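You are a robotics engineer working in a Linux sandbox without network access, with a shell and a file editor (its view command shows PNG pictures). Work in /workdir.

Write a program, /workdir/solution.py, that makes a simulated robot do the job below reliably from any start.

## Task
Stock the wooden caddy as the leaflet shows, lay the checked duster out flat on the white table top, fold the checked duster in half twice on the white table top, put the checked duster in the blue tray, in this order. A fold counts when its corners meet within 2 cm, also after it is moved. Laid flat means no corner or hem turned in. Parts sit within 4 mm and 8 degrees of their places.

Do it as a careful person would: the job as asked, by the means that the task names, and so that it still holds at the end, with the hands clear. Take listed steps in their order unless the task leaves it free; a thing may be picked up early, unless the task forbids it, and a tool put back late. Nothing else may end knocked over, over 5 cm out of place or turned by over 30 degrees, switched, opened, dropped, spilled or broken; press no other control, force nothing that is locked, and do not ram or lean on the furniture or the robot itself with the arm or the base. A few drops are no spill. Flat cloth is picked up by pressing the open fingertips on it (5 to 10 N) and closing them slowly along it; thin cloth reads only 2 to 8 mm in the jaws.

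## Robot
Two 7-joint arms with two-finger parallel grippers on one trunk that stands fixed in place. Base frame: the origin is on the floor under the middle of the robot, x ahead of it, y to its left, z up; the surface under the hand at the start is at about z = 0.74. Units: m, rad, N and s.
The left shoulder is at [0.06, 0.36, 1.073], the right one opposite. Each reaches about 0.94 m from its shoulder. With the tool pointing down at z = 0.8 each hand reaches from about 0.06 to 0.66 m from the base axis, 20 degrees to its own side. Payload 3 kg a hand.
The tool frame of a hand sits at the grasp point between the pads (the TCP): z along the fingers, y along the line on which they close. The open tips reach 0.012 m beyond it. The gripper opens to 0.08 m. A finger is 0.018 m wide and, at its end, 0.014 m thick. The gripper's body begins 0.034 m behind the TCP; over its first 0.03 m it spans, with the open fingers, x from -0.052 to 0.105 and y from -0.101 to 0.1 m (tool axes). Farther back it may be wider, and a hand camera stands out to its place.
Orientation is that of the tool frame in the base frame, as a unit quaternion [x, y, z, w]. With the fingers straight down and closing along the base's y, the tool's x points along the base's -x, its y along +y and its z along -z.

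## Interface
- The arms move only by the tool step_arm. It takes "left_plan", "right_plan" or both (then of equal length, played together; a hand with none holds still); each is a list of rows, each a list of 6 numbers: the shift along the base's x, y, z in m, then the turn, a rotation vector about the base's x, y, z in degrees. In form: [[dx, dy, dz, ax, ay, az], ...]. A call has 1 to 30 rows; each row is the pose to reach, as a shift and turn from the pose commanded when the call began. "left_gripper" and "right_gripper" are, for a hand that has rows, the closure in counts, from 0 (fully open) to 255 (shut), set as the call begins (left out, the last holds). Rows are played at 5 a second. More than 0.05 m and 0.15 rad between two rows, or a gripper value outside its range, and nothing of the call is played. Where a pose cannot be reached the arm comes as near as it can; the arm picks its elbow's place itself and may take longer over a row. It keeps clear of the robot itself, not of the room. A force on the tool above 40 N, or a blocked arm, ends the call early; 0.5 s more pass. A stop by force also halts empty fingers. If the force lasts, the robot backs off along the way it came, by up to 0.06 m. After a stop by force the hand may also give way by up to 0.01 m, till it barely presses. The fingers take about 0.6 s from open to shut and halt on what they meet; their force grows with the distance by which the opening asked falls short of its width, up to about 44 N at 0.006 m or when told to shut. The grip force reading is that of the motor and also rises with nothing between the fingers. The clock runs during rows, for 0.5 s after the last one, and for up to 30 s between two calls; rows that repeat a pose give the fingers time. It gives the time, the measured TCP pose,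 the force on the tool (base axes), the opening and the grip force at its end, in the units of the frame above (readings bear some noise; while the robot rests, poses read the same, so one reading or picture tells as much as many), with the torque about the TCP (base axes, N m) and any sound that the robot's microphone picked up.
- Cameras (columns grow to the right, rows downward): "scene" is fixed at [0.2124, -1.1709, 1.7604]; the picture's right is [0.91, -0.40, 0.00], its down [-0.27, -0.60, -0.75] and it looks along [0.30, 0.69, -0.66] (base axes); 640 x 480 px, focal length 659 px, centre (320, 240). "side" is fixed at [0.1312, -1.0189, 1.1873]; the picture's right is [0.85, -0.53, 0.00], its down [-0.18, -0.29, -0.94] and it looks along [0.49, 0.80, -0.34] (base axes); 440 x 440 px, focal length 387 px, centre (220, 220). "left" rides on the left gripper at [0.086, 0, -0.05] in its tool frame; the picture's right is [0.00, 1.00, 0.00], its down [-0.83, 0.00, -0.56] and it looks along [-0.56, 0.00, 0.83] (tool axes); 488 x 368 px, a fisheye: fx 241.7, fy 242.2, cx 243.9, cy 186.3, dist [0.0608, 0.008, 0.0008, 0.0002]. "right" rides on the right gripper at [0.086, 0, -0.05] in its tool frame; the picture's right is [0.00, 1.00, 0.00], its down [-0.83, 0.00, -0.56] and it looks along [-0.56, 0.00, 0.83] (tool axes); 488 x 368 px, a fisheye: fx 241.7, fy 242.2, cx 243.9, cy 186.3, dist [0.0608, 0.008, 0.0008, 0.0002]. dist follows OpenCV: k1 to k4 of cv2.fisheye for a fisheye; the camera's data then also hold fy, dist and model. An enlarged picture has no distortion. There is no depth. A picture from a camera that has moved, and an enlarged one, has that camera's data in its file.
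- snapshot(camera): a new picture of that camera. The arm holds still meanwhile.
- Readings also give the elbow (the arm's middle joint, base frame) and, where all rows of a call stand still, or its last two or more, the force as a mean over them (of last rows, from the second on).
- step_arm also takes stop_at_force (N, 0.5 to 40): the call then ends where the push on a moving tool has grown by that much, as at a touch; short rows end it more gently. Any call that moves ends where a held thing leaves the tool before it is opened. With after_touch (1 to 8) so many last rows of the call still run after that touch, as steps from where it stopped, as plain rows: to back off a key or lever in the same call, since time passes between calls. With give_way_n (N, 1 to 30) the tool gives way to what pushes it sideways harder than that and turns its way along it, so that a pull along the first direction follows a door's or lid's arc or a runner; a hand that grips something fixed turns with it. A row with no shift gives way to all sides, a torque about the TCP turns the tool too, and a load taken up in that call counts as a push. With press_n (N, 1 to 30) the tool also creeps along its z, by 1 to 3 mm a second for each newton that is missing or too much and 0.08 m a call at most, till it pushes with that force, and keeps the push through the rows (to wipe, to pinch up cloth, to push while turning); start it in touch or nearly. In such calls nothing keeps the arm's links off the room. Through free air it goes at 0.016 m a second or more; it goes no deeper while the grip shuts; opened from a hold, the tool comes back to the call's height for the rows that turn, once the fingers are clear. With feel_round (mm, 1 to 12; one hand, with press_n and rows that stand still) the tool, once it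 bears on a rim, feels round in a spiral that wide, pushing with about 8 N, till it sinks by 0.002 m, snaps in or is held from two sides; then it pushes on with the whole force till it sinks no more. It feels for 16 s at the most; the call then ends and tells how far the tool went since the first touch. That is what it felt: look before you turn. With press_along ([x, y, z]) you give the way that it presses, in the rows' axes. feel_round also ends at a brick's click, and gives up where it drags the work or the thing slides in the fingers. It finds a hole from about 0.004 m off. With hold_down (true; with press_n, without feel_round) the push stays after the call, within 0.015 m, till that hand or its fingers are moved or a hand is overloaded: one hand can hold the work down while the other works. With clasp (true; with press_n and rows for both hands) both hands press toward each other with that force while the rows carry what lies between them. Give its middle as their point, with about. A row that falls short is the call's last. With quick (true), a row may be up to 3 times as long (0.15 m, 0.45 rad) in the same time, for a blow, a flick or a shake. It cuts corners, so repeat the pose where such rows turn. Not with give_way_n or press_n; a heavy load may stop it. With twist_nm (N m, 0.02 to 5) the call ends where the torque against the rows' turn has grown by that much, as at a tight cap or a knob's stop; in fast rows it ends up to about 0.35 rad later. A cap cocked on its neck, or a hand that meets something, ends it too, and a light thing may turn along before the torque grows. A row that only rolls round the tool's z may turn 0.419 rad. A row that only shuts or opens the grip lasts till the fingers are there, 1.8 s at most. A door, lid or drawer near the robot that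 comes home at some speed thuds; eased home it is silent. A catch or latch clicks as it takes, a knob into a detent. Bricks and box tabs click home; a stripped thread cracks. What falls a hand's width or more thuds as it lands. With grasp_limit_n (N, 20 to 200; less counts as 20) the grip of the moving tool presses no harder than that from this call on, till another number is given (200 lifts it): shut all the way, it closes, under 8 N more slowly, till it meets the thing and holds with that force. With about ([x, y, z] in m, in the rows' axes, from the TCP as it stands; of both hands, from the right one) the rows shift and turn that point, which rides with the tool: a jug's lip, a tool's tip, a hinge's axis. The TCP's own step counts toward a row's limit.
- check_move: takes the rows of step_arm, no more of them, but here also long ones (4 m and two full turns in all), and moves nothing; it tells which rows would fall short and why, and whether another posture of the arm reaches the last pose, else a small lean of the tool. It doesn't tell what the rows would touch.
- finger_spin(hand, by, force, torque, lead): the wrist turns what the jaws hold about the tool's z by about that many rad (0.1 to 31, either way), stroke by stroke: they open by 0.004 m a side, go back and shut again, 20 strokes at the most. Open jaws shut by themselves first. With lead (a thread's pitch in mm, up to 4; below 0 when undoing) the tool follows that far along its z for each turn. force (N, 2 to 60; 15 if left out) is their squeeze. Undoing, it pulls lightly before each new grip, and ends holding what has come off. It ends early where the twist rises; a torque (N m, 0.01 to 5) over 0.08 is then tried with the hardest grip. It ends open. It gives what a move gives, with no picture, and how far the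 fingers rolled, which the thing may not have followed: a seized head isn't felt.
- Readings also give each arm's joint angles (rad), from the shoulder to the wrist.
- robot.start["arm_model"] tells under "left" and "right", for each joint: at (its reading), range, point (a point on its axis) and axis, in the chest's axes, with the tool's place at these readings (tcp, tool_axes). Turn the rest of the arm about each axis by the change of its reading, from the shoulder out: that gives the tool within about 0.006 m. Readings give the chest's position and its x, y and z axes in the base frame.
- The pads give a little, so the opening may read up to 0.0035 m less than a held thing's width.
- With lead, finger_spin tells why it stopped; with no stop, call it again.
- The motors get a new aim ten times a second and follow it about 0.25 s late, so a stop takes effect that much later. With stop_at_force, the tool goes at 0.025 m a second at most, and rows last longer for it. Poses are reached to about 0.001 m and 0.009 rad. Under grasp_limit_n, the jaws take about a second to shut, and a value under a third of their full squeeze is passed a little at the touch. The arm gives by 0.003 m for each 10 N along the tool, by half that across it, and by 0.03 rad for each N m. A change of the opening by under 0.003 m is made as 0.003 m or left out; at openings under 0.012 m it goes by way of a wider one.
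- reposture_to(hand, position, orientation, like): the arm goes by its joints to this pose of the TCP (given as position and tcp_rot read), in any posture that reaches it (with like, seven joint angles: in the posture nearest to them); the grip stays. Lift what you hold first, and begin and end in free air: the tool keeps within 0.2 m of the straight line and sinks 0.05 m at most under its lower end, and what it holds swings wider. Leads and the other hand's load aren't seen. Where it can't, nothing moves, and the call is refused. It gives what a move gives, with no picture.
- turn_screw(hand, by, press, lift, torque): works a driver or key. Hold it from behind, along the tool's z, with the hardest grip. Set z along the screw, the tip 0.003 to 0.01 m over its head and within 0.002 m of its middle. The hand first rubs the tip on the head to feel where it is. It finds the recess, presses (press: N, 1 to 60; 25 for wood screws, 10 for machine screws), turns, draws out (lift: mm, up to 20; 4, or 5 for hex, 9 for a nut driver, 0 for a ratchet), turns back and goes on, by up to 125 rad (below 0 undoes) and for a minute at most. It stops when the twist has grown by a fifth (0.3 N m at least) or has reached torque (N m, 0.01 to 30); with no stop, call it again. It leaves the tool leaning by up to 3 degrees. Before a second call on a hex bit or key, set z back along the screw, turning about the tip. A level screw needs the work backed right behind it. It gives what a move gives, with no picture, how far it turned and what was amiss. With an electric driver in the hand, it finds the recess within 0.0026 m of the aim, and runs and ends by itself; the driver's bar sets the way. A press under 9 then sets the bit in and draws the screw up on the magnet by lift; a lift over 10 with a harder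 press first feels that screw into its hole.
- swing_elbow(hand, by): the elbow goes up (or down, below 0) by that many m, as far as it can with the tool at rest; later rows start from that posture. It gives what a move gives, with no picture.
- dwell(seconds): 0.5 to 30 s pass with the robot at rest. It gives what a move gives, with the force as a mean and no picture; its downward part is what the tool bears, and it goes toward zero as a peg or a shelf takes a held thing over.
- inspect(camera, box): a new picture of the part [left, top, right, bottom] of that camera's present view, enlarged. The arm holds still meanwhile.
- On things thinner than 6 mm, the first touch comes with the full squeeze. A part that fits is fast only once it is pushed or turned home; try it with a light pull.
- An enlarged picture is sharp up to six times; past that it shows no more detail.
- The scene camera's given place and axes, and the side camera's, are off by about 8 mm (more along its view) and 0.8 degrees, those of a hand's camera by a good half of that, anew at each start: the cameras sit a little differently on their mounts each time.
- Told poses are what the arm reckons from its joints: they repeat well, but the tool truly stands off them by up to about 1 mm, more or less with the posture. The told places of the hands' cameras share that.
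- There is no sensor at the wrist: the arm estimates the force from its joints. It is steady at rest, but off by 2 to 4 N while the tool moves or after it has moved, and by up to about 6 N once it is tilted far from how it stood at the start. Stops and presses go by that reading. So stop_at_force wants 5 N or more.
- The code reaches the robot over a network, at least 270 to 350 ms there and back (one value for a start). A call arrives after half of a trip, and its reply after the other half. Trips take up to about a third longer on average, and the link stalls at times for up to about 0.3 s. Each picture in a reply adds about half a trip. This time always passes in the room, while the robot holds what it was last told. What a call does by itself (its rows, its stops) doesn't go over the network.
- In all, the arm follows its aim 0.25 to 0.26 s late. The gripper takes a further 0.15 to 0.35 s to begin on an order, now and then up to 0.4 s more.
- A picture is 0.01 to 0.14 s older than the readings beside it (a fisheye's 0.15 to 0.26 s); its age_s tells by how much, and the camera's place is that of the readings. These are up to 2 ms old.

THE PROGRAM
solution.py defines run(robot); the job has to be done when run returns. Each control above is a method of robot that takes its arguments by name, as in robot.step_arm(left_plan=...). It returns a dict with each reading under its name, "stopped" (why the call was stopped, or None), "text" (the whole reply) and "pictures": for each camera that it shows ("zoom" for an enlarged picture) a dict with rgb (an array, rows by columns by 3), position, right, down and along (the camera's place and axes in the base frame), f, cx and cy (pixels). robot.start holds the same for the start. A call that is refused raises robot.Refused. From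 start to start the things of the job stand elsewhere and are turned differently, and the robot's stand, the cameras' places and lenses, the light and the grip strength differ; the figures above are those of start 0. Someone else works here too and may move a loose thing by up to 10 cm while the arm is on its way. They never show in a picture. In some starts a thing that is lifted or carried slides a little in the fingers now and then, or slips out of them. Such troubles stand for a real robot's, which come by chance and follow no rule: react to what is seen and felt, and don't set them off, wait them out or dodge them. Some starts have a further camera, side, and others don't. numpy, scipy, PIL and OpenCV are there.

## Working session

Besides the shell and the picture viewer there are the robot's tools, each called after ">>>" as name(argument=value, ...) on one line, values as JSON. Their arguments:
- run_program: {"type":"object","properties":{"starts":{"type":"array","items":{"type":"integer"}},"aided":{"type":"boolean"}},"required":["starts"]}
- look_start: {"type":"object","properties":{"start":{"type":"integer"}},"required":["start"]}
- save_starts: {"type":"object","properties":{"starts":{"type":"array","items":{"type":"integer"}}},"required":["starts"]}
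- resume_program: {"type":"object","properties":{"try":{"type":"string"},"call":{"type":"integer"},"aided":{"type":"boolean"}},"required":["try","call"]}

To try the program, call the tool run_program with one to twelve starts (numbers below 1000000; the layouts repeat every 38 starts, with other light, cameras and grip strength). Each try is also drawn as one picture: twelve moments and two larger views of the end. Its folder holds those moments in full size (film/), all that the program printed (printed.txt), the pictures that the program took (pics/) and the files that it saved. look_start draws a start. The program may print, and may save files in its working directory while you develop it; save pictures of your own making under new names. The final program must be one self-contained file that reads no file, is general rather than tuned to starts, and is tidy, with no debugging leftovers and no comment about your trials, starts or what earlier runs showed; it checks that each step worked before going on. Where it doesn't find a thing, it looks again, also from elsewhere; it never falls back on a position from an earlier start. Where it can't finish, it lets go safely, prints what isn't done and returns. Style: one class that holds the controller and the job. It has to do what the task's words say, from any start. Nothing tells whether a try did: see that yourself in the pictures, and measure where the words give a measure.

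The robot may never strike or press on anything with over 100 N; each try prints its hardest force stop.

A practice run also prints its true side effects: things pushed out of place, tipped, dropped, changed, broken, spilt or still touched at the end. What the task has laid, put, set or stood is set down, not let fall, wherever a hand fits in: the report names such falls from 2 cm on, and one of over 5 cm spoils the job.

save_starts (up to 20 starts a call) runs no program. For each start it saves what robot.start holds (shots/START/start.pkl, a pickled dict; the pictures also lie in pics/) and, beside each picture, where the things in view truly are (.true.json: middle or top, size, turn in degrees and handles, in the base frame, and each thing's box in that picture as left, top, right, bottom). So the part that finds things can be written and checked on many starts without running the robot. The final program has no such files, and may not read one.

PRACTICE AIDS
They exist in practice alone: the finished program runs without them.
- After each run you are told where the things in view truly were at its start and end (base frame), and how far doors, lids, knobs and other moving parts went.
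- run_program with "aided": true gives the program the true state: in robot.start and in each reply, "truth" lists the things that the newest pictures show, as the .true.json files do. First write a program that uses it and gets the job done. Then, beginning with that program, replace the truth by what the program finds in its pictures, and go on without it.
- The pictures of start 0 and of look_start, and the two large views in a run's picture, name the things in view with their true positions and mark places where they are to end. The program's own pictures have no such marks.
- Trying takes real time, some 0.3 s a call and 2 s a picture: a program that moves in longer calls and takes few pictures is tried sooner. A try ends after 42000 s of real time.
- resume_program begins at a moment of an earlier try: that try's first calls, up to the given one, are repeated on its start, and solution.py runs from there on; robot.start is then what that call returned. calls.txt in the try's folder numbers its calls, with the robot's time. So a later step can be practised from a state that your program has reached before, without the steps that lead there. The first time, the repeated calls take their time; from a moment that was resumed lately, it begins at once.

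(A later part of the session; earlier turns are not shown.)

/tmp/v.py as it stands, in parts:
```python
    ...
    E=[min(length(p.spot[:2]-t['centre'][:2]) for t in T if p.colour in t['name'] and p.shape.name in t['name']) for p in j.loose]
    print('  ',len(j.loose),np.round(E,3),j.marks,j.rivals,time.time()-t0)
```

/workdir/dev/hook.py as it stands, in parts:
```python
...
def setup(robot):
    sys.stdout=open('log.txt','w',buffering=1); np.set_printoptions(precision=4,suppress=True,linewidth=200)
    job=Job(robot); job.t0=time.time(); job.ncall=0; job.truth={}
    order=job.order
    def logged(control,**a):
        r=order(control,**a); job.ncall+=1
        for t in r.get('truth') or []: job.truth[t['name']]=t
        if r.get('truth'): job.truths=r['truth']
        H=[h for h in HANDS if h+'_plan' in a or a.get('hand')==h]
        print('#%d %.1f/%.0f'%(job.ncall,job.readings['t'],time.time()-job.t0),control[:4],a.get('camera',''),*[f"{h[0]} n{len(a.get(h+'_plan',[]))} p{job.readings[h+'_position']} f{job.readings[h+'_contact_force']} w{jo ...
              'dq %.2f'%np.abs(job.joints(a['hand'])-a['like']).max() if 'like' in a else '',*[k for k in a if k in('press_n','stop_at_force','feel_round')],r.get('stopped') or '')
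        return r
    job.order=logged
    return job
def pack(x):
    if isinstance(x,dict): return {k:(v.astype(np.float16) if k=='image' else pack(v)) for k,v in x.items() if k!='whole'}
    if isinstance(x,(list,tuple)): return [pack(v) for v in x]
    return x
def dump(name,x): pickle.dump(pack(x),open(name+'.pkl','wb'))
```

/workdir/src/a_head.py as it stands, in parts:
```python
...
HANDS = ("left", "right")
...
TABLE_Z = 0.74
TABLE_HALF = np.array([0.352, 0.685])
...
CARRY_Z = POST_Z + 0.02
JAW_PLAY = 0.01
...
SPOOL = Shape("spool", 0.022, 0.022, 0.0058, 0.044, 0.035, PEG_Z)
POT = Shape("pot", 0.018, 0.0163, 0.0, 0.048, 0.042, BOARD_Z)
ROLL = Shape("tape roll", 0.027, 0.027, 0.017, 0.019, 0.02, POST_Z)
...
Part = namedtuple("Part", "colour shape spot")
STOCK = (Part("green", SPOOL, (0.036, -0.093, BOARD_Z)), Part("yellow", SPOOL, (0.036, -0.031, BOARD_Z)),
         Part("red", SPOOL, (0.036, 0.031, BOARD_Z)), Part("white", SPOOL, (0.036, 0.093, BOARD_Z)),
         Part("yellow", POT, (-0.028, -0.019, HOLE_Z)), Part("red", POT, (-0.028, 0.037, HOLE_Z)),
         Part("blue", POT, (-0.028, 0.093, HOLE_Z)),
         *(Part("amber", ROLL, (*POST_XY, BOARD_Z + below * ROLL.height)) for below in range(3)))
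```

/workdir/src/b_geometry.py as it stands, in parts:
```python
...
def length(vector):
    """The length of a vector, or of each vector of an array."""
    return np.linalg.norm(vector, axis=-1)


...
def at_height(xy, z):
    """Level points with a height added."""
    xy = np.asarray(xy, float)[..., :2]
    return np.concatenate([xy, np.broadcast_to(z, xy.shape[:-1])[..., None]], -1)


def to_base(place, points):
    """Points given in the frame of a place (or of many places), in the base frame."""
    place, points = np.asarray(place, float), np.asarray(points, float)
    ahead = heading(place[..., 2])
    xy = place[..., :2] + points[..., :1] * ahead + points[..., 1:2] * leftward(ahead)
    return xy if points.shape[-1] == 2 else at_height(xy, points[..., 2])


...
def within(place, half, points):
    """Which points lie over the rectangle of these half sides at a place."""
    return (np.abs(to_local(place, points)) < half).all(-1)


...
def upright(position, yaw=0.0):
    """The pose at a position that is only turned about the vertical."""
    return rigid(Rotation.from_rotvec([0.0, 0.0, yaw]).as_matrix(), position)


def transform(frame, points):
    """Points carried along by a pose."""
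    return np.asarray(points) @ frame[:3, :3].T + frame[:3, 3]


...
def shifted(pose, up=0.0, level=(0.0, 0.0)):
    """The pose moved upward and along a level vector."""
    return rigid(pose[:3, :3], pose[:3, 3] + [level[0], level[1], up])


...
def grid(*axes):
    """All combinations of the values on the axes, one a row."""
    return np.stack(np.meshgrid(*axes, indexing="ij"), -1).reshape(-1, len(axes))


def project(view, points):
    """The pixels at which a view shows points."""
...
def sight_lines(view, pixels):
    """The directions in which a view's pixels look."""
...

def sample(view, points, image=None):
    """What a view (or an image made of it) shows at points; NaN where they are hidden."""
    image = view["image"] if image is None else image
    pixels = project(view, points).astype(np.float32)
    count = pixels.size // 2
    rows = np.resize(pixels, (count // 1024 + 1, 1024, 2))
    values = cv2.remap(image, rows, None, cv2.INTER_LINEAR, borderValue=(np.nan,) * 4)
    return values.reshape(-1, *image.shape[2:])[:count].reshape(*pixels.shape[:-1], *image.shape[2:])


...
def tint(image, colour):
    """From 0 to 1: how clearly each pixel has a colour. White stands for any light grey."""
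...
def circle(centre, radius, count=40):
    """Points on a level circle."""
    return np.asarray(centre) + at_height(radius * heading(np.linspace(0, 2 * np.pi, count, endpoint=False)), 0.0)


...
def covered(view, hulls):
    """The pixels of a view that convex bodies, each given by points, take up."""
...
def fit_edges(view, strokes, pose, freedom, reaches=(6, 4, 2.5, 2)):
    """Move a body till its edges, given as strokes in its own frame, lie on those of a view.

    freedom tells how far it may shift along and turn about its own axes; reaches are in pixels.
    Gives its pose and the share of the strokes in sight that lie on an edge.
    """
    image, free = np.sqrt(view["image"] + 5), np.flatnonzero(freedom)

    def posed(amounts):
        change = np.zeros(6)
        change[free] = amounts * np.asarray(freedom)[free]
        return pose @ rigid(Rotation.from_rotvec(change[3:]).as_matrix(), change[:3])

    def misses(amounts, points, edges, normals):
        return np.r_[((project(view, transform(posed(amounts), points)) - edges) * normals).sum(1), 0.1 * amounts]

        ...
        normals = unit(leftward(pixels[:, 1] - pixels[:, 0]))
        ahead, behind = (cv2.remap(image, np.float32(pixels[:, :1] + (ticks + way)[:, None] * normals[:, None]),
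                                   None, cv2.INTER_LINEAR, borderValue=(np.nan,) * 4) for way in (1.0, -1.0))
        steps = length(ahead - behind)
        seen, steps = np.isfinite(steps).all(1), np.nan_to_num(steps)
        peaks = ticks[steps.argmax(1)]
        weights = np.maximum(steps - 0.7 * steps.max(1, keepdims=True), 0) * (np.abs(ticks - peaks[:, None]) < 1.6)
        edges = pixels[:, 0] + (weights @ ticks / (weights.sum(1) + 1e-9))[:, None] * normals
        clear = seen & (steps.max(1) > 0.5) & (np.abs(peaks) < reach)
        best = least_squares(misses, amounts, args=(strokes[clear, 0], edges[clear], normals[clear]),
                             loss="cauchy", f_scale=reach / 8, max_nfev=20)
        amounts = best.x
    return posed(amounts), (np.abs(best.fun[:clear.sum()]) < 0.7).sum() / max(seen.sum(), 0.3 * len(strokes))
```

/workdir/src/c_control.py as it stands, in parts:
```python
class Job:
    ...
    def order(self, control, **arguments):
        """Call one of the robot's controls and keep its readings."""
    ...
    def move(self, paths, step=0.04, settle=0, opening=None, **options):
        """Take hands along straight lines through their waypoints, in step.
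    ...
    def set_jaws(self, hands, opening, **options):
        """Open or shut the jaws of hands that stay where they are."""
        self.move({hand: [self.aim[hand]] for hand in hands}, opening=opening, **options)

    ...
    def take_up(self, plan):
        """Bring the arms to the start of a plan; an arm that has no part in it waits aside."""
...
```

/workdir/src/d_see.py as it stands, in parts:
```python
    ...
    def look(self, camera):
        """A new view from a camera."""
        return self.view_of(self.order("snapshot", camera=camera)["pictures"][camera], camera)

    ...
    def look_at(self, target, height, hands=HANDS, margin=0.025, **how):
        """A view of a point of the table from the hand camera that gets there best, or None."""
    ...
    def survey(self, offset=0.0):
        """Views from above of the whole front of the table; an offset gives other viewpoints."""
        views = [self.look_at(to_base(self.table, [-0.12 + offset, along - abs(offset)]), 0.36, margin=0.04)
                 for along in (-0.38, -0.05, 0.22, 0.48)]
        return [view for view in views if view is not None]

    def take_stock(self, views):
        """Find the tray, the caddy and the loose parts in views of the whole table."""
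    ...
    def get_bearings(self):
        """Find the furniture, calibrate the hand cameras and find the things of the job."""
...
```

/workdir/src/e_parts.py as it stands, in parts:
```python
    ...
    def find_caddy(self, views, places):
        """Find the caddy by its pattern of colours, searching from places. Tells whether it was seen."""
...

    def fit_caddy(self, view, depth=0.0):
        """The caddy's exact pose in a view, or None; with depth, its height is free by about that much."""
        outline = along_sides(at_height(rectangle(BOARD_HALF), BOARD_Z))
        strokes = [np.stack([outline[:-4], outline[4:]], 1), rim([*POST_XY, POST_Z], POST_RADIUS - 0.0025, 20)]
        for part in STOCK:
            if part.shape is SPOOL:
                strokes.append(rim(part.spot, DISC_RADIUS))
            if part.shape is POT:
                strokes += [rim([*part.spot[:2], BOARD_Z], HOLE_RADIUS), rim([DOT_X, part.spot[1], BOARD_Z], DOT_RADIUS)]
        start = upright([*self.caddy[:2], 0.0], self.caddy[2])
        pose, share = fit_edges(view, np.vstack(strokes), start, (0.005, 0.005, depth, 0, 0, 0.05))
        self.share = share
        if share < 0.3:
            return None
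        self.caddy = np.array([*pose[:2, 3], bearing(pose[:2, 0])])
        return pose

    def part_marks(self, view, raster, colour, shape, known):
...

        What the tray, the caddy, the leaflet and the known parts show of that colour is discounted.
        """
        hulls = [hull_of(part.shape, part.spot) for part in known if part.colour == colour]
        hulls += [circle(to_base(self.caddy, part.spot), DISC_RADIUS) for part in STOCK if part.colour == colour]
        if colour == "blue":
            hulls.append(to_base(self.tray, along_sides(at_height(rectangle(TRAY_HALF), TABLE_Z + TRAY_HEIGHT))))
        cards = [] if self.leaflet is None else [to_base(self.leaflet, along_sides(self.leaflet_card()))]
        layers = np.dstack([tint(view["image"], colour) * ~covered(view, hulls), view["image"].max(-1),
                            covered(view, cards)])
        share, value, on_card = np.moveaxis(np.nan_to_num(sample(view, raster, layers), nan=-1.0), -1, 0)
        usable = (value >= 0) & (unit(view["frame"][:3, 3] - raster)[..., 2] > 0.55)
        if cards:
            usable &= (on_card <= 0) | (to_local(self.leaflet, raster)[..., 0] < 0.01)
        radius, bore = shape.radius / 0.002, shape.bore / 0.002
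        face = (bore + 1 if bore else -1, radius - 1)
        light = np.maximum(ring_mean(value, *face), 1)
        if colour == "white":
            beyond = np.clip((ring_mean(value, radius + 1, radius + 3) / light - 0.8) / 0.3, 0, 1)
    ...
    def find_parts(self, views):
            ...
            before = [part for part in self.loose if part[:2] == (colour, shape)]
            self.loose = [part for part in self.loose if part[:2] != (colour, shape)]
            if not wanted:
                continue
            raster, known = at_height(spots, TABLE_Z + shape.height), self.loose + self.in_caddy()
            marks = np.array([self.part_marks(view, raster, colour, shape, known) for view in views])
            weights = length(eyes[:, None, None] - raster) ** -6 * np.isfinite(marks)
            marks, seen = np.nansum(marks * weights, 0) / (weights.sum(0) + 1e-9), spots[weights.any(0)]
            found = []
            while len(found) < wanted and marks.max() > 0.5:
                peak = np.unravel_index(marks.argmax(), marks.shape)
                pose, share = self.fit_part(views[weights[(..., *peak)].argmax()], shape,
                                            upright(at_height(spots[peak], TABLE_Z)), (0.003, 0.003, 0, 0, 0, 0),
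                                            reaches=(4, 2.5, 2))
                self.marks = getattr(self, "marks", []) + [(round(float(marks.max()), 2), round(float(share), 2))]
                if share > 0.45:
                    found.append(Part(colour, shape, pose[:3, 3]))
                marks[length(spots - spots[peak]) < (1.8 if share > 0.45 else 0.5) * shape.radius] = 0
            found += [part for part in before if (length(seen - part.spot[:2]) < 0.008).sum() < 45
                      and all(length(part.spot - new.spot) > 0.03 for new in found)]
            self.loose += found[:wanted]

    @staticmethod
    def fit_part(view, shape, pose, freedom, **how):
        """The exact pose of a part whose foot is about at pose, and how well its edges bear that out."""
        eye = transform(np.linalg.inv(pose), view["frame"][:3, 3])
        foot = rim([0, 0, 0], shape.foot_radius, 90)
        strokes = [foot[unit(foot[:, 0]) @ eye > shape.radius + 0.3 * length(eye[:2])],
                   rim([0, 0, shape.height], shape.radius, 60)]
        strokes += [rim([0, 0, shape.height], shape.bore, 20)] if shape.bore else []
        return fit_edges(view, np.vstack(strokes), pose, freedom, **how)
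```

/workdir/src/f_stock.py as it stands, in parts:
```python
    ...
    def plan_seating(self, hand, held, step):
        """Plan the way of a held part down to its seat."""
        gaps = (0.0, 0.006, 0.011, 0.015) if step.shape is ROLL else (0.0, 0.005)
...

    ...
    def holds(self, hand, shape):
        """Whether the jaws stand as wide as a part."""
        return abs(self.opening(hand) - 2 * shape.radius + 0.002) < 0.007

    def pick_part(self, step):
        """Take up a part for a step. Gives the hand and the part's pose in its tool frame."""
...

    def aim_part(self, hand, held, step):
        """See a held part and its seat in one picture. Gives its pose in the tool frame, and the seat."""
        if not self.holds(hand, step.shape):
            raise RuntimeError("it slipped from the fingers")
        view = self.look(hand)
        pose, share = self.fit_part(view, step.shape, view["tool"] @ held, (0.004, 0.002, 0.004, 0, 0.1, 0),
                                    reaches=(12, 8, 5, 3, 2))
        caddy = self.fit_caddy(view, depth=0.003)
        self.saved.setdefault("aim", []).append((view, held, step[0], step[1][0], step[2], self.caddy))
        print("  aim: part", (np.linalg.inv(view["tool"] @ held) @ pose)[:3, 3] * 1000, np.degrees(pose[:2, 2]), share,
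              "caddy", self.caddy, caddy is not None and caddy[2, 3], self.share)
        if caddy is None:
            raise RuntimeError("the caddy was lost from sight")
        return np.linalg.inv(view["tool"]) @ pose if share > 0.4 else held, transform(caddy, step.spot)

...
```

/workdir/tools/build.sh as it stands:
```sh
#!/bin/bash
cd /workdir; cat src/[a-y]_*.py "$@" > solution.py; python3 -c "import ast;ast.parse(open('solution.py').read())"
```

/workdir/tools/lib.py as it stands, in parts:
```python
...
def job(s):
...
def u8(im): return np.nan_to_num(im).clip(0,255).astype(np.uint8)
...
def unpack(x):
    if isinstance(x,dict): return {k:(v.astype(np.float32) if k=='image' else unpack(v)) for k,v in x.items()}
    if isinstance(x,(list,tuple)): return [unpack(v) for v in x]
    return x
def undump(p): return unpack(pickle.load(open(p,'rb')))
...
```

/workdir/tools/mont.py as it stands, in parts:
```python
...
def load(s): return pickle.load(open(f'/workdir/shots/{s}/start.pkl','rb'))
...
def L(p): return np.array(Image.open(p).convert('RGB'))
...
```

```bash
cd /workdir && cat > /tmp/v5.py <<'E'
exec(open('/workdir/tools/lib.py').read())
ims=[]; SH={s.name:s for s in (SPOOL,POT,ROLL)}
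for s,ks in ((0,(0,2,4)),(18,(2,4,6,8,11))):
    S=undump(f'runs/019_start{s}/saved.pkl'); j=job(s)
    for k in ks:
        v,held,col,sh,spot,cad=S['aim'][k]; sh=SH[sh]
        pose,share=j.fit_part(v,sh,v['tool']@held,(0.004,0.002,0.004,0,0.1,0),reaches=(12,8,5,3,2))
        im=cv2.resize(u8(v['image']),None,fx=2,fy=2,interpolation=cv2.INTER_CUBIC)
        for P in (circle([0,0,0],sh.foot_radius),circle([0,0,sh.height],sh.radius),circle([0,0,sh.height],sh.bore,12)):
            for p in project(v,transform(pose,P)): cv2.circle(im,tuple(np.round(2*p+.5).astype(int).tolist()),1,(255,0,255),-1)
        ims.append(im[300:736,308:668][::-1,::-1])
montage(ims,4,'view/a.png')
E
python3 /tmp/v5.py;  grep -A12 "===== red spool" runs/019_start6/log.txt | cut -c1-150; grep "^\[(" runs/019_start*/log.txt
```

```text
===== red spool
#70 123.5/94 repo  l n0 p[0.7451, 0.4603, 0.8753] f[0.4, -1.0, 0.4] w0.0541 dq 0.01 
#71 123.5/95 snap left  
#72 125.8/96 repo  l n0 p[0.7444, 0.4597, 0.9444] f[-1.1, 0.9, -0.5] w0.0541 dq 0.00 
#73 129.4/98 repo  l n0 p[0.3755, 0.4571, 1.04] f[1.3, 0.0, 0.4] w0.0541 dq 0.01 
#74 131.8/99 repo  r n0 p[0.546, -0.5715, 1.0379] f[1.8, 1.2, 0.2] w0.08 dq 0.05 
#75 131.8/100 snap right  
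#76 135.0/101 repo  r n0 p[0.6121, -0.2492, 1.0382] f[0.6, -0.1, 1.2] w0.08 dq 0.08 
#77 135.0/102 snap right  
#78 137.8/103 repo  r n0 p[0.6661, 0.0153, 1.0379] f[0.9, 0.2, 0.5] w0.08 dq 0.02 
#79 137.8/104 snap right  
#80 140.8/105 repo  r n0 p[0.601, -0.3699, 1.1035] f[1.8, 1.9, -0.6] w0.08 dq 0.06 
#81 143.8/107 repo  r n0 p[0.3325, -0.5463, 1.0398] f[1.1, -1.7, 2.3] w0.08 dq 0.01 
runs/019_start0/log.txt:[(0.87, 0.54), (0.87, 0.42), (0.7, 0.22)]
runs/019_start0/log.txt:[(0.86, 0.71), (0.89, 0.45)]
runs/019_start0/log.txt:[(0.87, 0.86), (0.85, 0.42), (0.58, 0.23), (0.53, 0.19), (0.84, 0.8)]
runs/019_start18/log.txt:[(0.87, 0.88), (0.97, 0.51)]
runs/019_start18/log.txt:[(0.87, 0.76), (0.86, 0.94), (0.51, 0.21), (0.79, 0.79)]
runs/019_start18/log.txt:[(0.88, 0.71), (0.69, 0.21), (0.85, 0.82)]
runs/019_start18/log.txt:[(1.0, 0.58), (0.97, 0.42), (0.53, 0.07), (0.5, 0.14)]
runs/019_start18/log.txt:[(0.89, 0.52), (0.84, 0.53), (0.82, 0.79), (0.79, 0.81)]
runs/019_start18/log.txt:[(0.92, 0.54), (0.86, 0.78), (0.83, 0.77)]
runs/019_start6/log.txt:[(0.87, 0.64), (0.83, 0.42), (0.7, 0.19)]
runs/019_start6/log.txt:[(0.86, 0.49), (1.0, 0.52), (0.71, 0.21), (0.58, 0.16), (0.99, 0.51), (0.84, 0.6), (0.8, 0.61)]
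```

View /workdir/view/a.png

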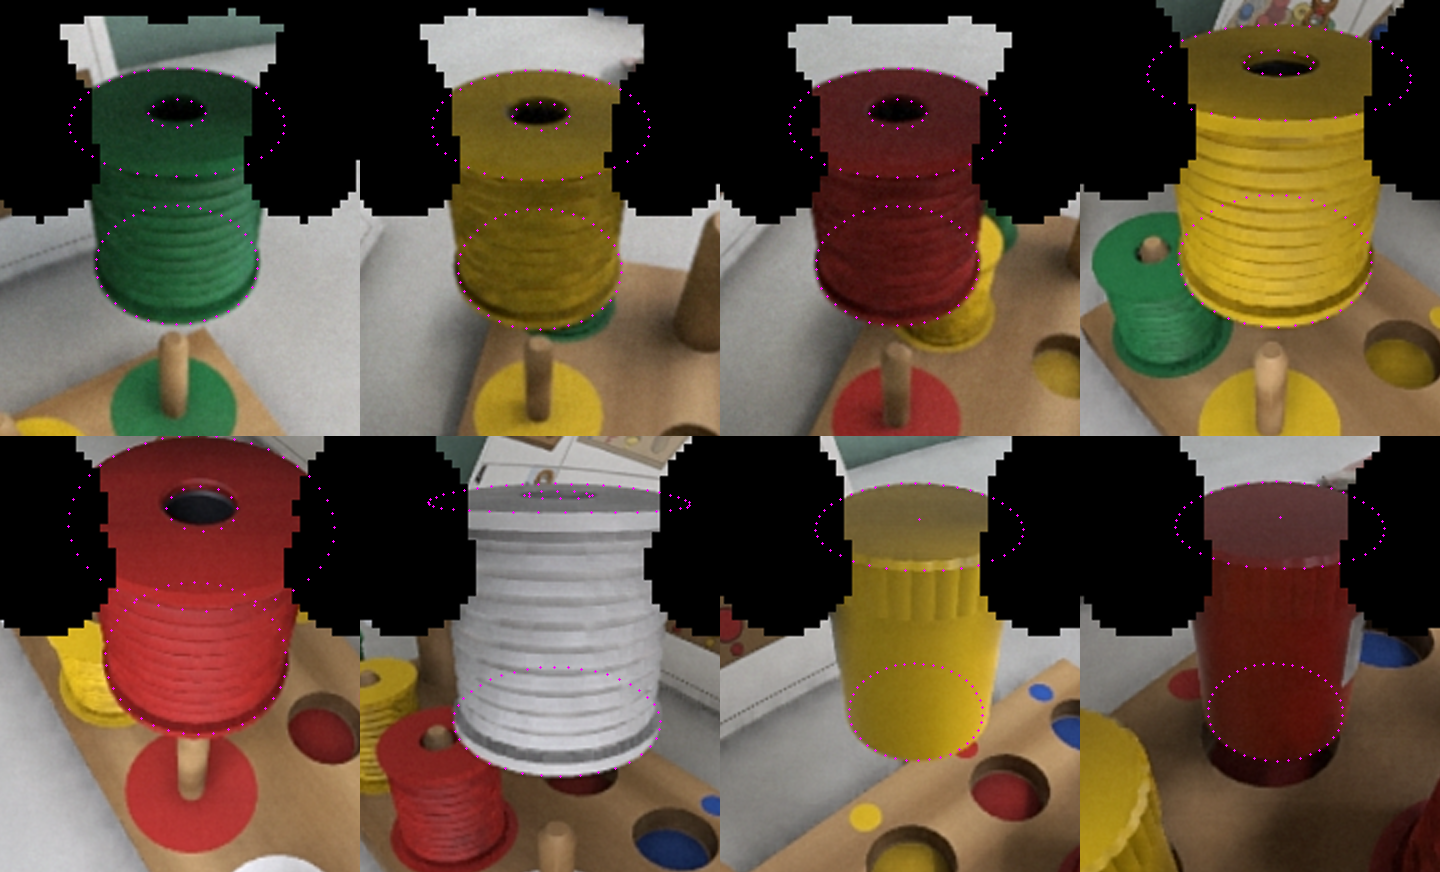

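```bash
cd /workdir && python3 - <<'E'
p='/workdir/src/b_geometry.py'; s=open(p).read()
s=s.replace('''    image, free = np.sqrt(view["image"] + 5), np.flatnonzero(freedom)
''','''    image, free = np.log(view["image"] + 40), np.flatnonzero(freedom)
    image -= 0.55 * image.mean(-1, keepdims=True)
''').replace("steps.max(1) > 0.5)","steps.max(1) > 0.03)").replace("0.1 * amounts]","0.3 * amounts]")
open(p,'w').write(s)
p='/workdir/dev/hook.py'; s=open(p).read()
s=s.replace("if k=='image' else pack(v)) for k,v in x.items() if k!='whole'}","if k in('image','whole') else pack(v)) for k,v in x.items()}")
open(p,'w').write(s)
p='/workdir/tools/lib.py'; s=open(p).read()
s=s.replace("if k=='image' else unpack(v)","if k in('image','whole') else unpack(v)")
open(p,'w').write(s)
E
ls runs/019_start0/pics | tail -22 | tr '\n' ' '; grep -c snap runs/019_start0/log.txt
cat > /tmp/v5.py <<'E'
exec(open('/workdir/tools/lib.py').read())
import json
ims=[]; SH={s.name:s for s in (SPOOL,POT,ROLL)}
for s in (0,6,18):
    S=undump(f'runs/019_start{s}/saved.pkl'); j=job(s); F=sorted(glob.glob(f'runs/019_start{s}/pics/*left.json')); PP=np.array([json.load(open(f))['position'] for f in F])
    for k,(v,held,col,sh,spot,cad) in enumerate(S['aim']):
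        sh=SH[sh]; held=S['aim'][k//2*2][1]
        raw=L(F[length(PP-v['told'][:3,3]).argmin()][:-4]+'png').astype(np.float32); raw*=np.nanmedian((v['image']/(raw+1e-3)).reshape(-1,3),0)
        j.caddy=cad; c=j.fit_caddy(v,0.003)
        v=dict(v,image=raw)
        pose,share=j.fit_part(v,sh,v['tool']@held,(0.002,0.002,0.002,0,0.02,0),reaches=(10,6,4,2.5,2))
        print(s,col,sh[0],(np.linalg.inv(v["tool"] @ held) @ pose)[:3, 3] * 1000, np.degrees(pose[:2, 2]), round(share,2),round(j.share,2),c is not None and round(c[2,3]*1000,2))
        if k%4==0:
            im=cv2.resize(u8(v['image']),None,fx=2,fy=2,interpolation=cv2.INTER_CUBIC)
            for P in (circle([0,0,0],sh.foot_radius),circle([0,0,sh.height],sh.radius),circle([0,0,sh.height],sh.bore,12)):
                for p in project(v,transform(pose,P)): cv2.circle(im,tuple(np.round(2*p+.5).astype(int).tolist()),1,(255,0,255),-1)
            ims.append(im[300:736,308:668][::-1,::-1])
montage(ims[:4],4,'view/a.png')
E
python3 /tmp/v5.py; sed -i 's/,j.marks,j.rivals/,j.marks/' /tmp/v.py; python3 /tmp/v.py | grep "^   "
```

```text
051_scene.json 051_scene.png 054_left.json 054_left.png 062_left.json 062_left.png 064_left.json 064_left.png 072_left.json 072_left.png 081_left.json 081_left.png 083_left.json 083_left.png 090_left.json 090_left.png 098_left.json 098_left.png 100_left.json 100_left.png 108_left.json 108_left.png 29
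0 green spool [ 2.4186 -0.6565 -1.2993] [-2.7094  1.3774] 0.71 0.77 -1.22
0 green spool [ 2.07    0.0571 -1.4192] [-2.7579  1.3724] 0.71 0.79 -1.02
0 yellow spool [ 0.6403 -0.5588 -0.7768] [-0.5887  2.6085] 0.61 0.86 -0.78
0 yellow spool [ 0.7252  0.1476 -0.9768] [-0.6527  2.9526] 0.59 0.86 -0.65
0 red spool [ 1.7094 -0.1464 -1.3597] [-1.2328  2.7452] 0.72 0.83 -0.69
0 red spool [ 2.0396 -0.099  -1.4886] [-1.2748  2.8389] 0.63 0.8 -0.6
6 green spool [ 1.6957 -0.0423 -0.6612] [ 0.1426 -0.0655] 0.69 0.68 -1.19
6 green spool [ 2.1687  0.1004 -1.1482] [-0.0759  0.0289] 0.65 0.67 -1.4
6 yellow spool [ 2.8441 -0.4474 -1.5676] [-0.5067 -0.4213] 0.64 0.7 -1.52
6 yellow spool [ 2.7535 -0.0667 -2.0215] [-0.3317 -0.4336] 0.62 0.7 -1.31
18 green spool [0.1594 0.0565 0.0159] [0.2776 0.0524] 0.75 0.9 -0.34
18 green spool [ 0.061   0.2715 -0.1264] [0.1447 0.1986] 0.78 0.88 -0.32
18 yellow spool [-0.4018  0.7611 -0.2747] [0.069  0.2515] 0.75 0.84 -0.56
18 yellow spool [ 3.1359  0.9897 -0.8668] [-0.5176 -0.4956] 0.69 0.85 -0.16
18 red spool [0.8875 0.0056 0.8866] [-1.184  -1.7482] 0.59 0.75 0.71
18 red spool [ 2.4167  0.2708 -0.3653] [-1.9245 -3.3677] 0.56 0.77 -0.03
18 white spool [-0.0991  0.8813 -0.0199] [0.2641 0.332 ] 0.88 0.58 -0.14
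18 white spool [-0.5985  0.3735 -0.0333] [0.2724 0.3421] 0.88 0.54 0.08
18 yellow pot [ 2.1675  0.1535 -0.9339] [-0.8141  0.76  ] 0.8 0.72 -0.13
18 yellow pot [ 1.0969  0.2694 -0.8465] [-0.7104  0.6738] 0.77 0.43 -0.22
18 red pot [ 1.9848  0.4985 -1.0416] [-0.7342  1.0711] 0.9 0.52 -0.12
18 red pot [ 1.5142  0.5892 -1.1734] [-0.6488  0.9703] 0.83 0.39 -0.14
   10 [0.001 0.002 0.001 0.    0.001 0.001 0.001 0.002 0.    0.002] [(0.83, 0.56), (0.92, 0.57), (0.9, 0.46), (1.0, 0.62), (0.85, 0.35), (0.62, 0.25), (0.55, 0.26), (0.51, 0.53), (0.91, 0.57), (0.93, 0.6), (0.89, 0.53), (0.88, 0.57), (0.81, 0.5)] 6.779664993286133
   10 [0.002 0.001 0.003 0.002 0.002 0.002 0.001 0.001 0.002 0.001] [(0.8, 0.84), (0.9, 0.53), (0.84, 0.73), (1.0, 0.83), (0.93, 0.52), (0.96, 0.91), (0.93, 0.69), (0.85, 0.55), (0.81, 0.57), (0.77, 0.71)] 6.671652317047119
   10 [0.003 0.005 0.009 0.005 0.001 0.003 0.005 0.006 0.002 0.004] [(0.79, 0.74), (0.78, 0.76), (0.84, 0.89), (1.0, 0.84), (0.87, 0.67), (0.91, 0.68), (0.92, 0.73), (0.78, 0.67), (0.76, 0.75), (0.71, 0.74)] 6.285388708114624
   10 [0.001 0.    0.001 0.001 0.002 0.001 0.001 0.002 0.001 0.002] [(0.91, 0.99), (0.84, 0.54), (0.83, 0.79), (1.0, 0.75), (0.81, 0.53), (0.86, 0.84), (0.93, 0.68), (0.89, 0.59), (0.88, 0.8), (0.83, 0.58)] 6.508758544921875
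   8 [0.002 0.002 0.004 0.001 0.002 0.001 0.001 0.001] [(0.91, 0.62), (0.86, 0.44), (0.92, 0.42), (1.0, 0.65), (0.77, 0.56), (0.93, 0.49), (0.94, 0.73), (0.91, 0.59), (0.91, 0.62), (0.89, 0.46)] 6.429574966430664
   10 [0.001 0.001 0.002 0.001 0.001 0.003 0.002 0.002 0.002 0.002] [(0.82, 0.84), (0.91, 0.58), (0.82, 0.58), (1.0, 0.76), (0.96, 0.52), (0.92, 0.76), (0.93, 0.8), (0.94, 0.49), (0.89, 0.51), (0.84, 0.5)] 6.3730645179748535
   9 [0.    0.002 0.    0.001 0.001 0.    0.002 0.002 0.001] [(0.82, 0.57), (0.92, 0.55), (0.9, 0.48), (1.0, 0.63), (0.85, 0.38), (0.66, 0.41), (0.54, 0.26), (0.91, 0.58), (0.95, 0.6), (0.9, 0.51), (0.88, 0.6), (0.82, 0.5)] 6.417448043823242
   10 [0.    0.001 0.    0.    0.002 0.001 0.001 0.    0.001 0.001] [(0.88, 0.85), (0.86, 0.69), (0.84, 0.86), (1.0, 0.79), (0.92, 0.65), (0.96, 0.51), (0.93, 0.77), (0.95, 0.6), (0.92, 0.63), (0.83, 0.68)] 6.197167158126831
```

```bash
cd /workdir && python3 - <<'E'
p='/workdir/src/b_geometry.py'; s=open(p).read()
s=s.replace('''    image, free = np.log(view["image"] + 40), np.flatnonzero(freedom)
    image -= 0.55 * image.mean(-1, keepdims=True)
''','''    image, free = view["image"] - 0.55 * view["image"].mean(-1, keepdims=True), np.flatnonzero(freedom)
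''').replace("steps.max(1) > 0.03)","steps.max(1) > 3.5)")
open(p,'w').write(s)
p='/workdir/src/e_parts.py'; s=open(p).read()
old=s[s.index("            found = []\n"):s.index("            found += [part for part in before")]
new='''            found = []
            while len(found) < wanted and marks.max() > 0.6:
                peak = np.unravel_index(marks.argmax(), marks.shape)
                pose, _ = self.fit_part(views[weights[(..., *peak)].argmax()], shape,
                                        upright(at_height(spots[peak], TABLE_Z)), (0.003, 0.003, 0, 0, 0, 0))
                self.marks = getattr(self, "marks", []) + [round(float(marks.max()), 2)]
                found.append(Part(colour, shape, pose[:3, 3]))
                marks[length(spots - spots[peak]) < 1.8 * shape.radius] = 0
'''
s=s.replace(old,new)
s=s.replace('''        layers = np.dstack([tint(view["image"], colour) * ~covered(view, hulls), view["image"].max(-1),
                            covered(view, cards)])
''','''        counted = ~covered(view, hulls) & (colour != "blue" or within(self.table, TABLE_HALF, ground(view)))
        layers = np.dstack([tint(view["image"], colour) * counted, view["image"].max(-1), covered(view, cards)])
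''')
s=s.replace("def fit_part(view, shape, pose, freedom, **how):","def fit_part(view, shape, pose, freedom, reaches=(4, 2.5, 2)):").replace("pose, freedom, **how)","pose, freedom, reaches)")
open(p,'w').write(s)
p='/workdir/src/b_geometry.py'; s=open(p).read()
s=s.replace('''def sample(view''','''def ground(view):
    """Where the sight line of each pixel of a view meets the plane of the table."""
    rows, columns = view["image"].shape[:2]
    lines = sight_lines(view, np.stack(np.meshgrid(np.arange(columns), np.arange(rows)), -1))
    eye = view["frame"][:3, 3]
    return eye + lines * (TABLE_Z - eye[2]) / np.minimum(lines[..., 2:], -0.01)


def sample(view''')
open(p,'w').write(s)
E
sed -i 's/pose,share=j.fit_part(v,sh,v\[.tool.\]@held,.*/p0,s0=j.fit_part(v,sh,v["tool"]@held,(0.002,0.002,0,0,0,0),reaches=(6,4,2.5,2)); print((np.linalg.inv(v["tool"] @ held) @ p0)[:2, 3] * 1000,round(s0,2),end=" | "); pose,share=j.fit_part(v,sh,v["tool"]@held,(0.004,0.002,0.004,0,0.1,0),reaches=(14,10,6,4,2.5,2))/' /tmp/v5.py; python3 /tmp/v5.py; python3 /tmp/v.py | grep "^   "
```

```text
[ 0.255  -0.6998] 0.58 | 0 green spool [ 1.8887 -0.6862 -0.977 ] [-2.6399  1.3435] 0.71 0.89 -0.94
[-0.1879  0.0708] 0.47 | 0 green spool [ 1.5462  0.0292 -1.1427] [-2.6437  1.3168] 0.63 0.88 -0.75
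[-0.4241 -0.53  ] 0.72 | 0 yellow spool [ 0.8206 -0.5354 -0.6636] [-0.6493  2.8402] 0.72 0.88 -0.61
[-0.9836  0.0815] 0.66 | 0 yellow spool [ 0.4192 -0.0032 -0.6846] [-0.6528  2.9529] 0.64 0.85 -0.56
[-0.3873  0.0823] 0.46 | 0 red spool [ 1.2562 -0.1586 -1.0217] [-1.2266  2.7315] 0.76 0.86 -0.58
[-0.1213 -0.0836] 0.49 | 0 red spool [ 1.6123 -0.0317 -1.163 ] [-1.2155  2.7066] 0.7 0.85 -0.46
[0.8494 0.0288] 0.72 | 6 green spool [ 0.9281  0.0099 -0.1774] [ 0.1962 -0.0604] 0.73 0.87 -0.53
[0.5742 0.148 ] 0.63 | 6 green spool [ 1.045   0.1502 -0.5141] [0.138 0.049] 0.72 0.86 -0.78
[-0.3865  0.1669] 0.62 | 6 yellow spool [-0.1395  0.0667 -0.4787] [0.5509 0.0823] 0.74 0.87 -1.07
[-0.9432  0.2882] 0.62 | 6 yellow spool [-0.8043  0.2402 -0.4162] [0.6205 0.0199] 0.72 0.85 -0.87
[ 0.1955 -0.0053] 0.69 | 18 green spool [-0.0365  0.0655  0.1335] [0.2612 0.0431] 0.78 0.92 -0.16
[-0.0834  0.2392] 0.78 | 18 green spool [-0.1483  0.2548 -0.0112] [0.1349 0.1932] 0.78 0.9 -0.16
[-0.3848  0.7052] 0.71 | 18 yellow spool [-0.1911  0.6989 -0.2819] [-0.0269  0.1417] 0.77 0.84 -0.45
[0.2188 0.8148] 0.81 | 18 yellow spool [-0.006   0.8211  0.1578] [0.0253 0.1301] 0.8 0.84 -0.09
[ 0.7918 -0.1841] 0.39 | 18 red spool [0.5613 0.0016 1.1092] [-1.12  -1.639] 0.62 0.74 0.67
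[0.426 0.259] 0.6 | 18 red spool [ 2.4518  0.2858 -0.2891] [-1.8903 -3.3096] 0.62 0.78 0.07
[0.1475 0.8485] 0.88 | 18 white spool [ 0.1071  0.8623 -0.0354] [0.2281 0.2888] 0.89 0.59 -0.15
[-0.3846  0.3354] 0.87 | 18 white spool [-0.4167  0.3329 -0.0438] [0.2319 0.2934] 0.87 0.55 0.02
[ 1.0485 -0.5192] 0.45 | 18 yellow pot [ 1.1968 -0.2869 -0.591 ] [ 1.0071 -0.7545] 0.72 0.72 -0.04
[ 0.431  -0.7009] 0.4 | 18 yellow pot [ 1.0937  0.2361 -0.7583] [-0.7793  0.7311] 0.76 0.38 -0.15
[0.8186 0.3863] 0.37 | 18 red pot [ 1.1304  0.4964 -0.7346] [ 0.8749 -0.8298] 0.73 0.51 -0.14
[0.5624 0.0824] 0.45 | 18 red pot [-8.6765  1.8516  2.3695] [ 1.2115 -1.2276] 0.53 0.32 0.02
   10 [0.001 0.001 0.001 0.001 0.002 0.001 0.    0.001 0.001 0.001] [0.83, 0.92, 0.9, 1.0, 0.85, 0.91, 0.93, 0.89, 0.88, 0.81] 6.821414470672607
   10 [0.002 0.001 0.003 0.002 0.002 0.002 0.001 0.001 0.003 0.002] [0.8, 0.9, 0.84, 1.0, 0.93, 0.96, 0.93, 0.85, 0.81, 0.77] 7.246361255645752
   10 [0.003 0.005 0.009 0.005 0.001 0.003 0.006 0.006 0.002 0.003] [0.79, 0.78, 0.84, 1.0, 0.87, 0.91, 0.92, 0.78, 0.76, 0.71] 7.031958103179932
   10 [0.001 0.    0.001 0.001 0.001 0.001 0.    0.001 0.001 0.001] [0.91, 0.84, 0.83, 1.0, 0.81, 0.86, 0.93, 0.89, 0.88, 0.83] 7.144820690155029
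   10 [0.001 0.001 0.001 0.002 0.002 0.    0.002 0.001 0.001 0.   ] [0.91, 0.86, 0.92, 1.0, 0.77, 0.93, 0.94, 0.91, 0.91, 0.89] 7.240048408508301
   10 [0.002 0.001 0.002 0.001 0.002 0.002 0.002 0.002 0.001 0.002] [0.82, 0.91, 0.82, 1.0, 0.96, 0.92, 0.93, 0.94, 0.89, 0.84] 7.009822130203247
   10 [0.001 0.001 0.001 0.001 0.002 0.001 0.001 0.001 0.001 0.   ] [0.82, 0.92, 0.9, 1.0, 0.85, 0.91, 0.95, 0.9, 0.88, 0.82] 6.913038015365601
   10 [0.    0.001 0.001 0.    0.001 0.001 0.001 0.    0.001 0.001] [0.88, 0.86, 0.84, 1.0, 0.92, 0.96, 0.93, 0.95, 0.92, 0.83] 6.7279205322265625
```

```bash
cd /workdir && python3 - <<'E'
p='/workdir/src/f_stock.py'; s=open(p).read()
s=s[:s.index("    def aim_part")]+'''    def follow_caddy(self, view):
        """The caddy's exact pose in a view that shows it, also if it has been moved."""
        pose = self.fit_caddy(view)
        if pose is None:
            nearby = self.caddy + grid(*[np.arange(-0.12, 0.13, 0.015)] * 2, np.arange(-0.75, 0.8, 0.15))
            pose = self.fit_caddy(view) if self.find_caddy([view], nearby) else None
        return pose

    def held_pose(self, view, shape, held):
        """The pose of a held part in the tool frame, as the camera of that hand sees it."""
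        whole, expected = dict(view, image=view["whole"]), view["tool"] @ held
        steady, share = self.fit_part(whole, shape, expected, (0.002, 0.002, 0, 0, 0, 0))
        slid, slid_share = self.fit_part(whole, shape, expected, (0.004, 0.002, 0.004, 0, 0.1, 0), (14, 10, 6, 4, 2))
        print("  held", (np.linalg.inv(expected) @ steady)[:2, 3] * 1000, round(share, 2), (np.linalg.inv(expected) @ slid)[:3, 3] * 1000, np.degrees(slid[:2, 2]), round(slid_share, 2))
        return np.linalg.inv(view["tool"]) @ (slid if share < 0.35 and slid_share > 0.5 else steady)

    def seat_part(self, hand, held, step):
        """Set a held part in its seat and let go of it."""
        depth = step.shape.mouth - step.spot[2]
        for _ in range(4):
            plan, planned = self.plan_seating(hand, held, step), to_base(self.caddy, step.spot)
            if plan is None:
                raise RuntimeError("the hand cannot get at the seat")
            self.take_up(plan)
            if not self.holds(hand, step.shape):
                raise RuntimeError("it slipped from the fingers")
            view = self.look(hand)
            self.note_held(view, held, step)
            caddy, held = self.follow_caddy(view), self.held_pose(view, step.shape, held)
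            print("  caddy", self.caddy, self.share)
            if caddy is None:
                self.take_stock(self.survey())
            if caddy is None or length(transform(caddy, step.spot) - planned) > 0.008:
                continue
            top, _, low = plan[hand]["path"]
            seat, short = transform(caddy, step.spot), CARRY_Z - step.spot[2] - (top - low)[2, 3]
            for _ in range(3):
                miss = seat + [0, 0, depth + 0.004] - (self.pose(hand) @ held)[:3, 3]
                if length(miss[:2]) < 0.0008 and abs(miss[2]) < 0.002:
                    break
                self.move({hand: [shifted(self.aim[hand], up, miss) for up in (0.0, miss[2])]}, 0.025, settle=1)
            sink = (self.pose(hand) @ held)[2, 3] - seat[2] - short
            if self.move({hand: [shifted(self.aim[hand], -sink)]}, 0.005, stop_at_force=7):
                if (self.pose(hand) @ held)[2, 3] > seat[2] + depth - 0.004:
                    self.move({hand: [self.aim[hand]]}, settle=2, press_n=8, feel_round=5, press_along=[0, 0, -1])
                    print(self.readings["text"][:300])
                    sink = (self.pose(hand) @ held)[2, 3] - seat[2] - short
                    self.move({hand: [shifted(self.aim[hand], -sink)]}, 0.005, stop_at_force=7)
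            print("  left", ((self.pose(hand) @ held)[:3, 3] - seat) * 1000, short)
            if (self.pose(hand) @ held)[2, 3] < seat[2] + short + 0.005:
                self.release(hand, step.shape)
                self.seated.append(step)
                return
            self.move({hand: [shifted(self.aim[hand], top[2, 3] - self.aim[hand][2, 3])]}, 0.02)
        raise RuntimeError("it would not go into its seat")

    def release(self, hand, shape):
        """Let go of a part and rise clear of it."""
        self.set_jaws([hand], 2 * shape.radius + JAW_PLAY)
        self.load[hand] = np.empty((0, 4))
        self.rise(hand)

    def rise(self, hand):
        """Take a hand straight up till it is over all the things on the table."""
        if self.aim[hand][2, 3] < CARRY_Z + 0.03:
            self.move({hand: [shifted(self.aim[hand], CARRY_Z + 0.035 - self.aim[hand][2, 3])]}, 0.03)

    def stock_part(self, step):
        """Bring one part into its seat, trying again after a mishap. Tells whether it is there."""
        for _ in range(3):
            try:
                self.seat_part(*self.pick_part(step), step)
                return True
            except RuntimeError as trouble:
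                print(f"Trouble with the {step.colour} {step.shape.name}: {trouble}")
                self.note_trouble(step)
                for hand in HANDS:
                    if len(self.load[hand]):
                        self.release(hand, step.shape)
                    self.rise(hand)
                if "not found" in str(trouble) or "no hand" in str(trouble): break
        return False

'''
open(p,'w').write(s)
p='/workdir/src/e_parts.py'; s=open(p).read()
s=s.replace('''    def fit_caddy(self, view, depth=0.0):
        """The caddy's exact pose in a view, or None; with depth, its height is free by about that much."""''','''    def fit_caddy(self, view):
        """The caddy's exact pose in a view, or None if it is not seen about where it stood."""''').replace("(0.005, 0.005, depth, 0, 0, 0.05)","(0.005, 0.005, 0, 0, 0, 0.05)").replace("share < 0.3:","share < 0.35:")
open(p,'w').write(s)
p='/workdir/dev/hook.py'; s=open(p).read()
s=s.replace("        for t in r.get('truth') or []: job.truth[t['name']]=t\n","""        for t in r.get('truth') or []:
            o=job.truth.get(t['name']); job.truth[t['name']]=t
            if o and 'centre' in t and 'tape' not in t['name'] and length(np.subtract(o['centre'],t['centre']))>0.012 and max(o['centre'][2],t['centre'][2])<(0.8 if 'leaf' not in t['name'] else 2): print('  MOVED',t['name'],o['centre'],t['centre'],o.get('yaw'),t.get('yaw'),'tilt',t.get('tilt'))
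""")
s=s.replace("    job.order=logged\n","""    job.order=logged
    def note_held(view,held,step):
        c=transform(view['tool']@held,[0,0,step.shape.height/2]); T=[t for t in getattr(job,'truths',[]) if step.shape.name in t['name'] and step.colour in t['name']]
        if T:
            t=min(T,key=lambda t:length(t['centre']-c)); d=(t['centre']-c)@(view['tool']@held)[:3,:3]
            if length(d)>0.003 or t['tilt']>3:
                print('  SLID',d*1000,t['tilt']); job.saved.setdefault('slid',[]).append((view,held,step[0],step[1][0],t))
    def note_trouble(step):
        job.order('snapshot',camera='scene')
        print('  TRUTH',[(t['centre'],t['tilt']) for t in getattr(job,'truths',[]) if step.shape.name in t['name'] and step.colour in t['name']])
    job.note_held=note_held; job.note_trouble=note_trouble
""")
open(p,'w').write(s)
E
cat > dev/r3.py <<'E'
def run(robot):
    job=setup(robot)
    try:
        job.get_bearings(); print(job.table,job.leaflet,job.caddy,job.marks)
        for step in STOCK:
            print('=====',step[0],step[1][0]); job.marks=[]
            print('RESULT',job.stock_part(step))
        job.saved['end']=job.look_at(job.caddy[:2],0.25)
    except Exception: traceback.print_exc(file=sys.stdout)
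    for h in HANDS: job.saved.pop(h,0)
    job.saved.update(table=job.table,caddy=job.caddy,tray=job.tray,leaflet=job.leaflet); dump('saved',job.saved)
E
tools/build.sh dev/hook.py dev/r3.py
```

```text
(no output)
```

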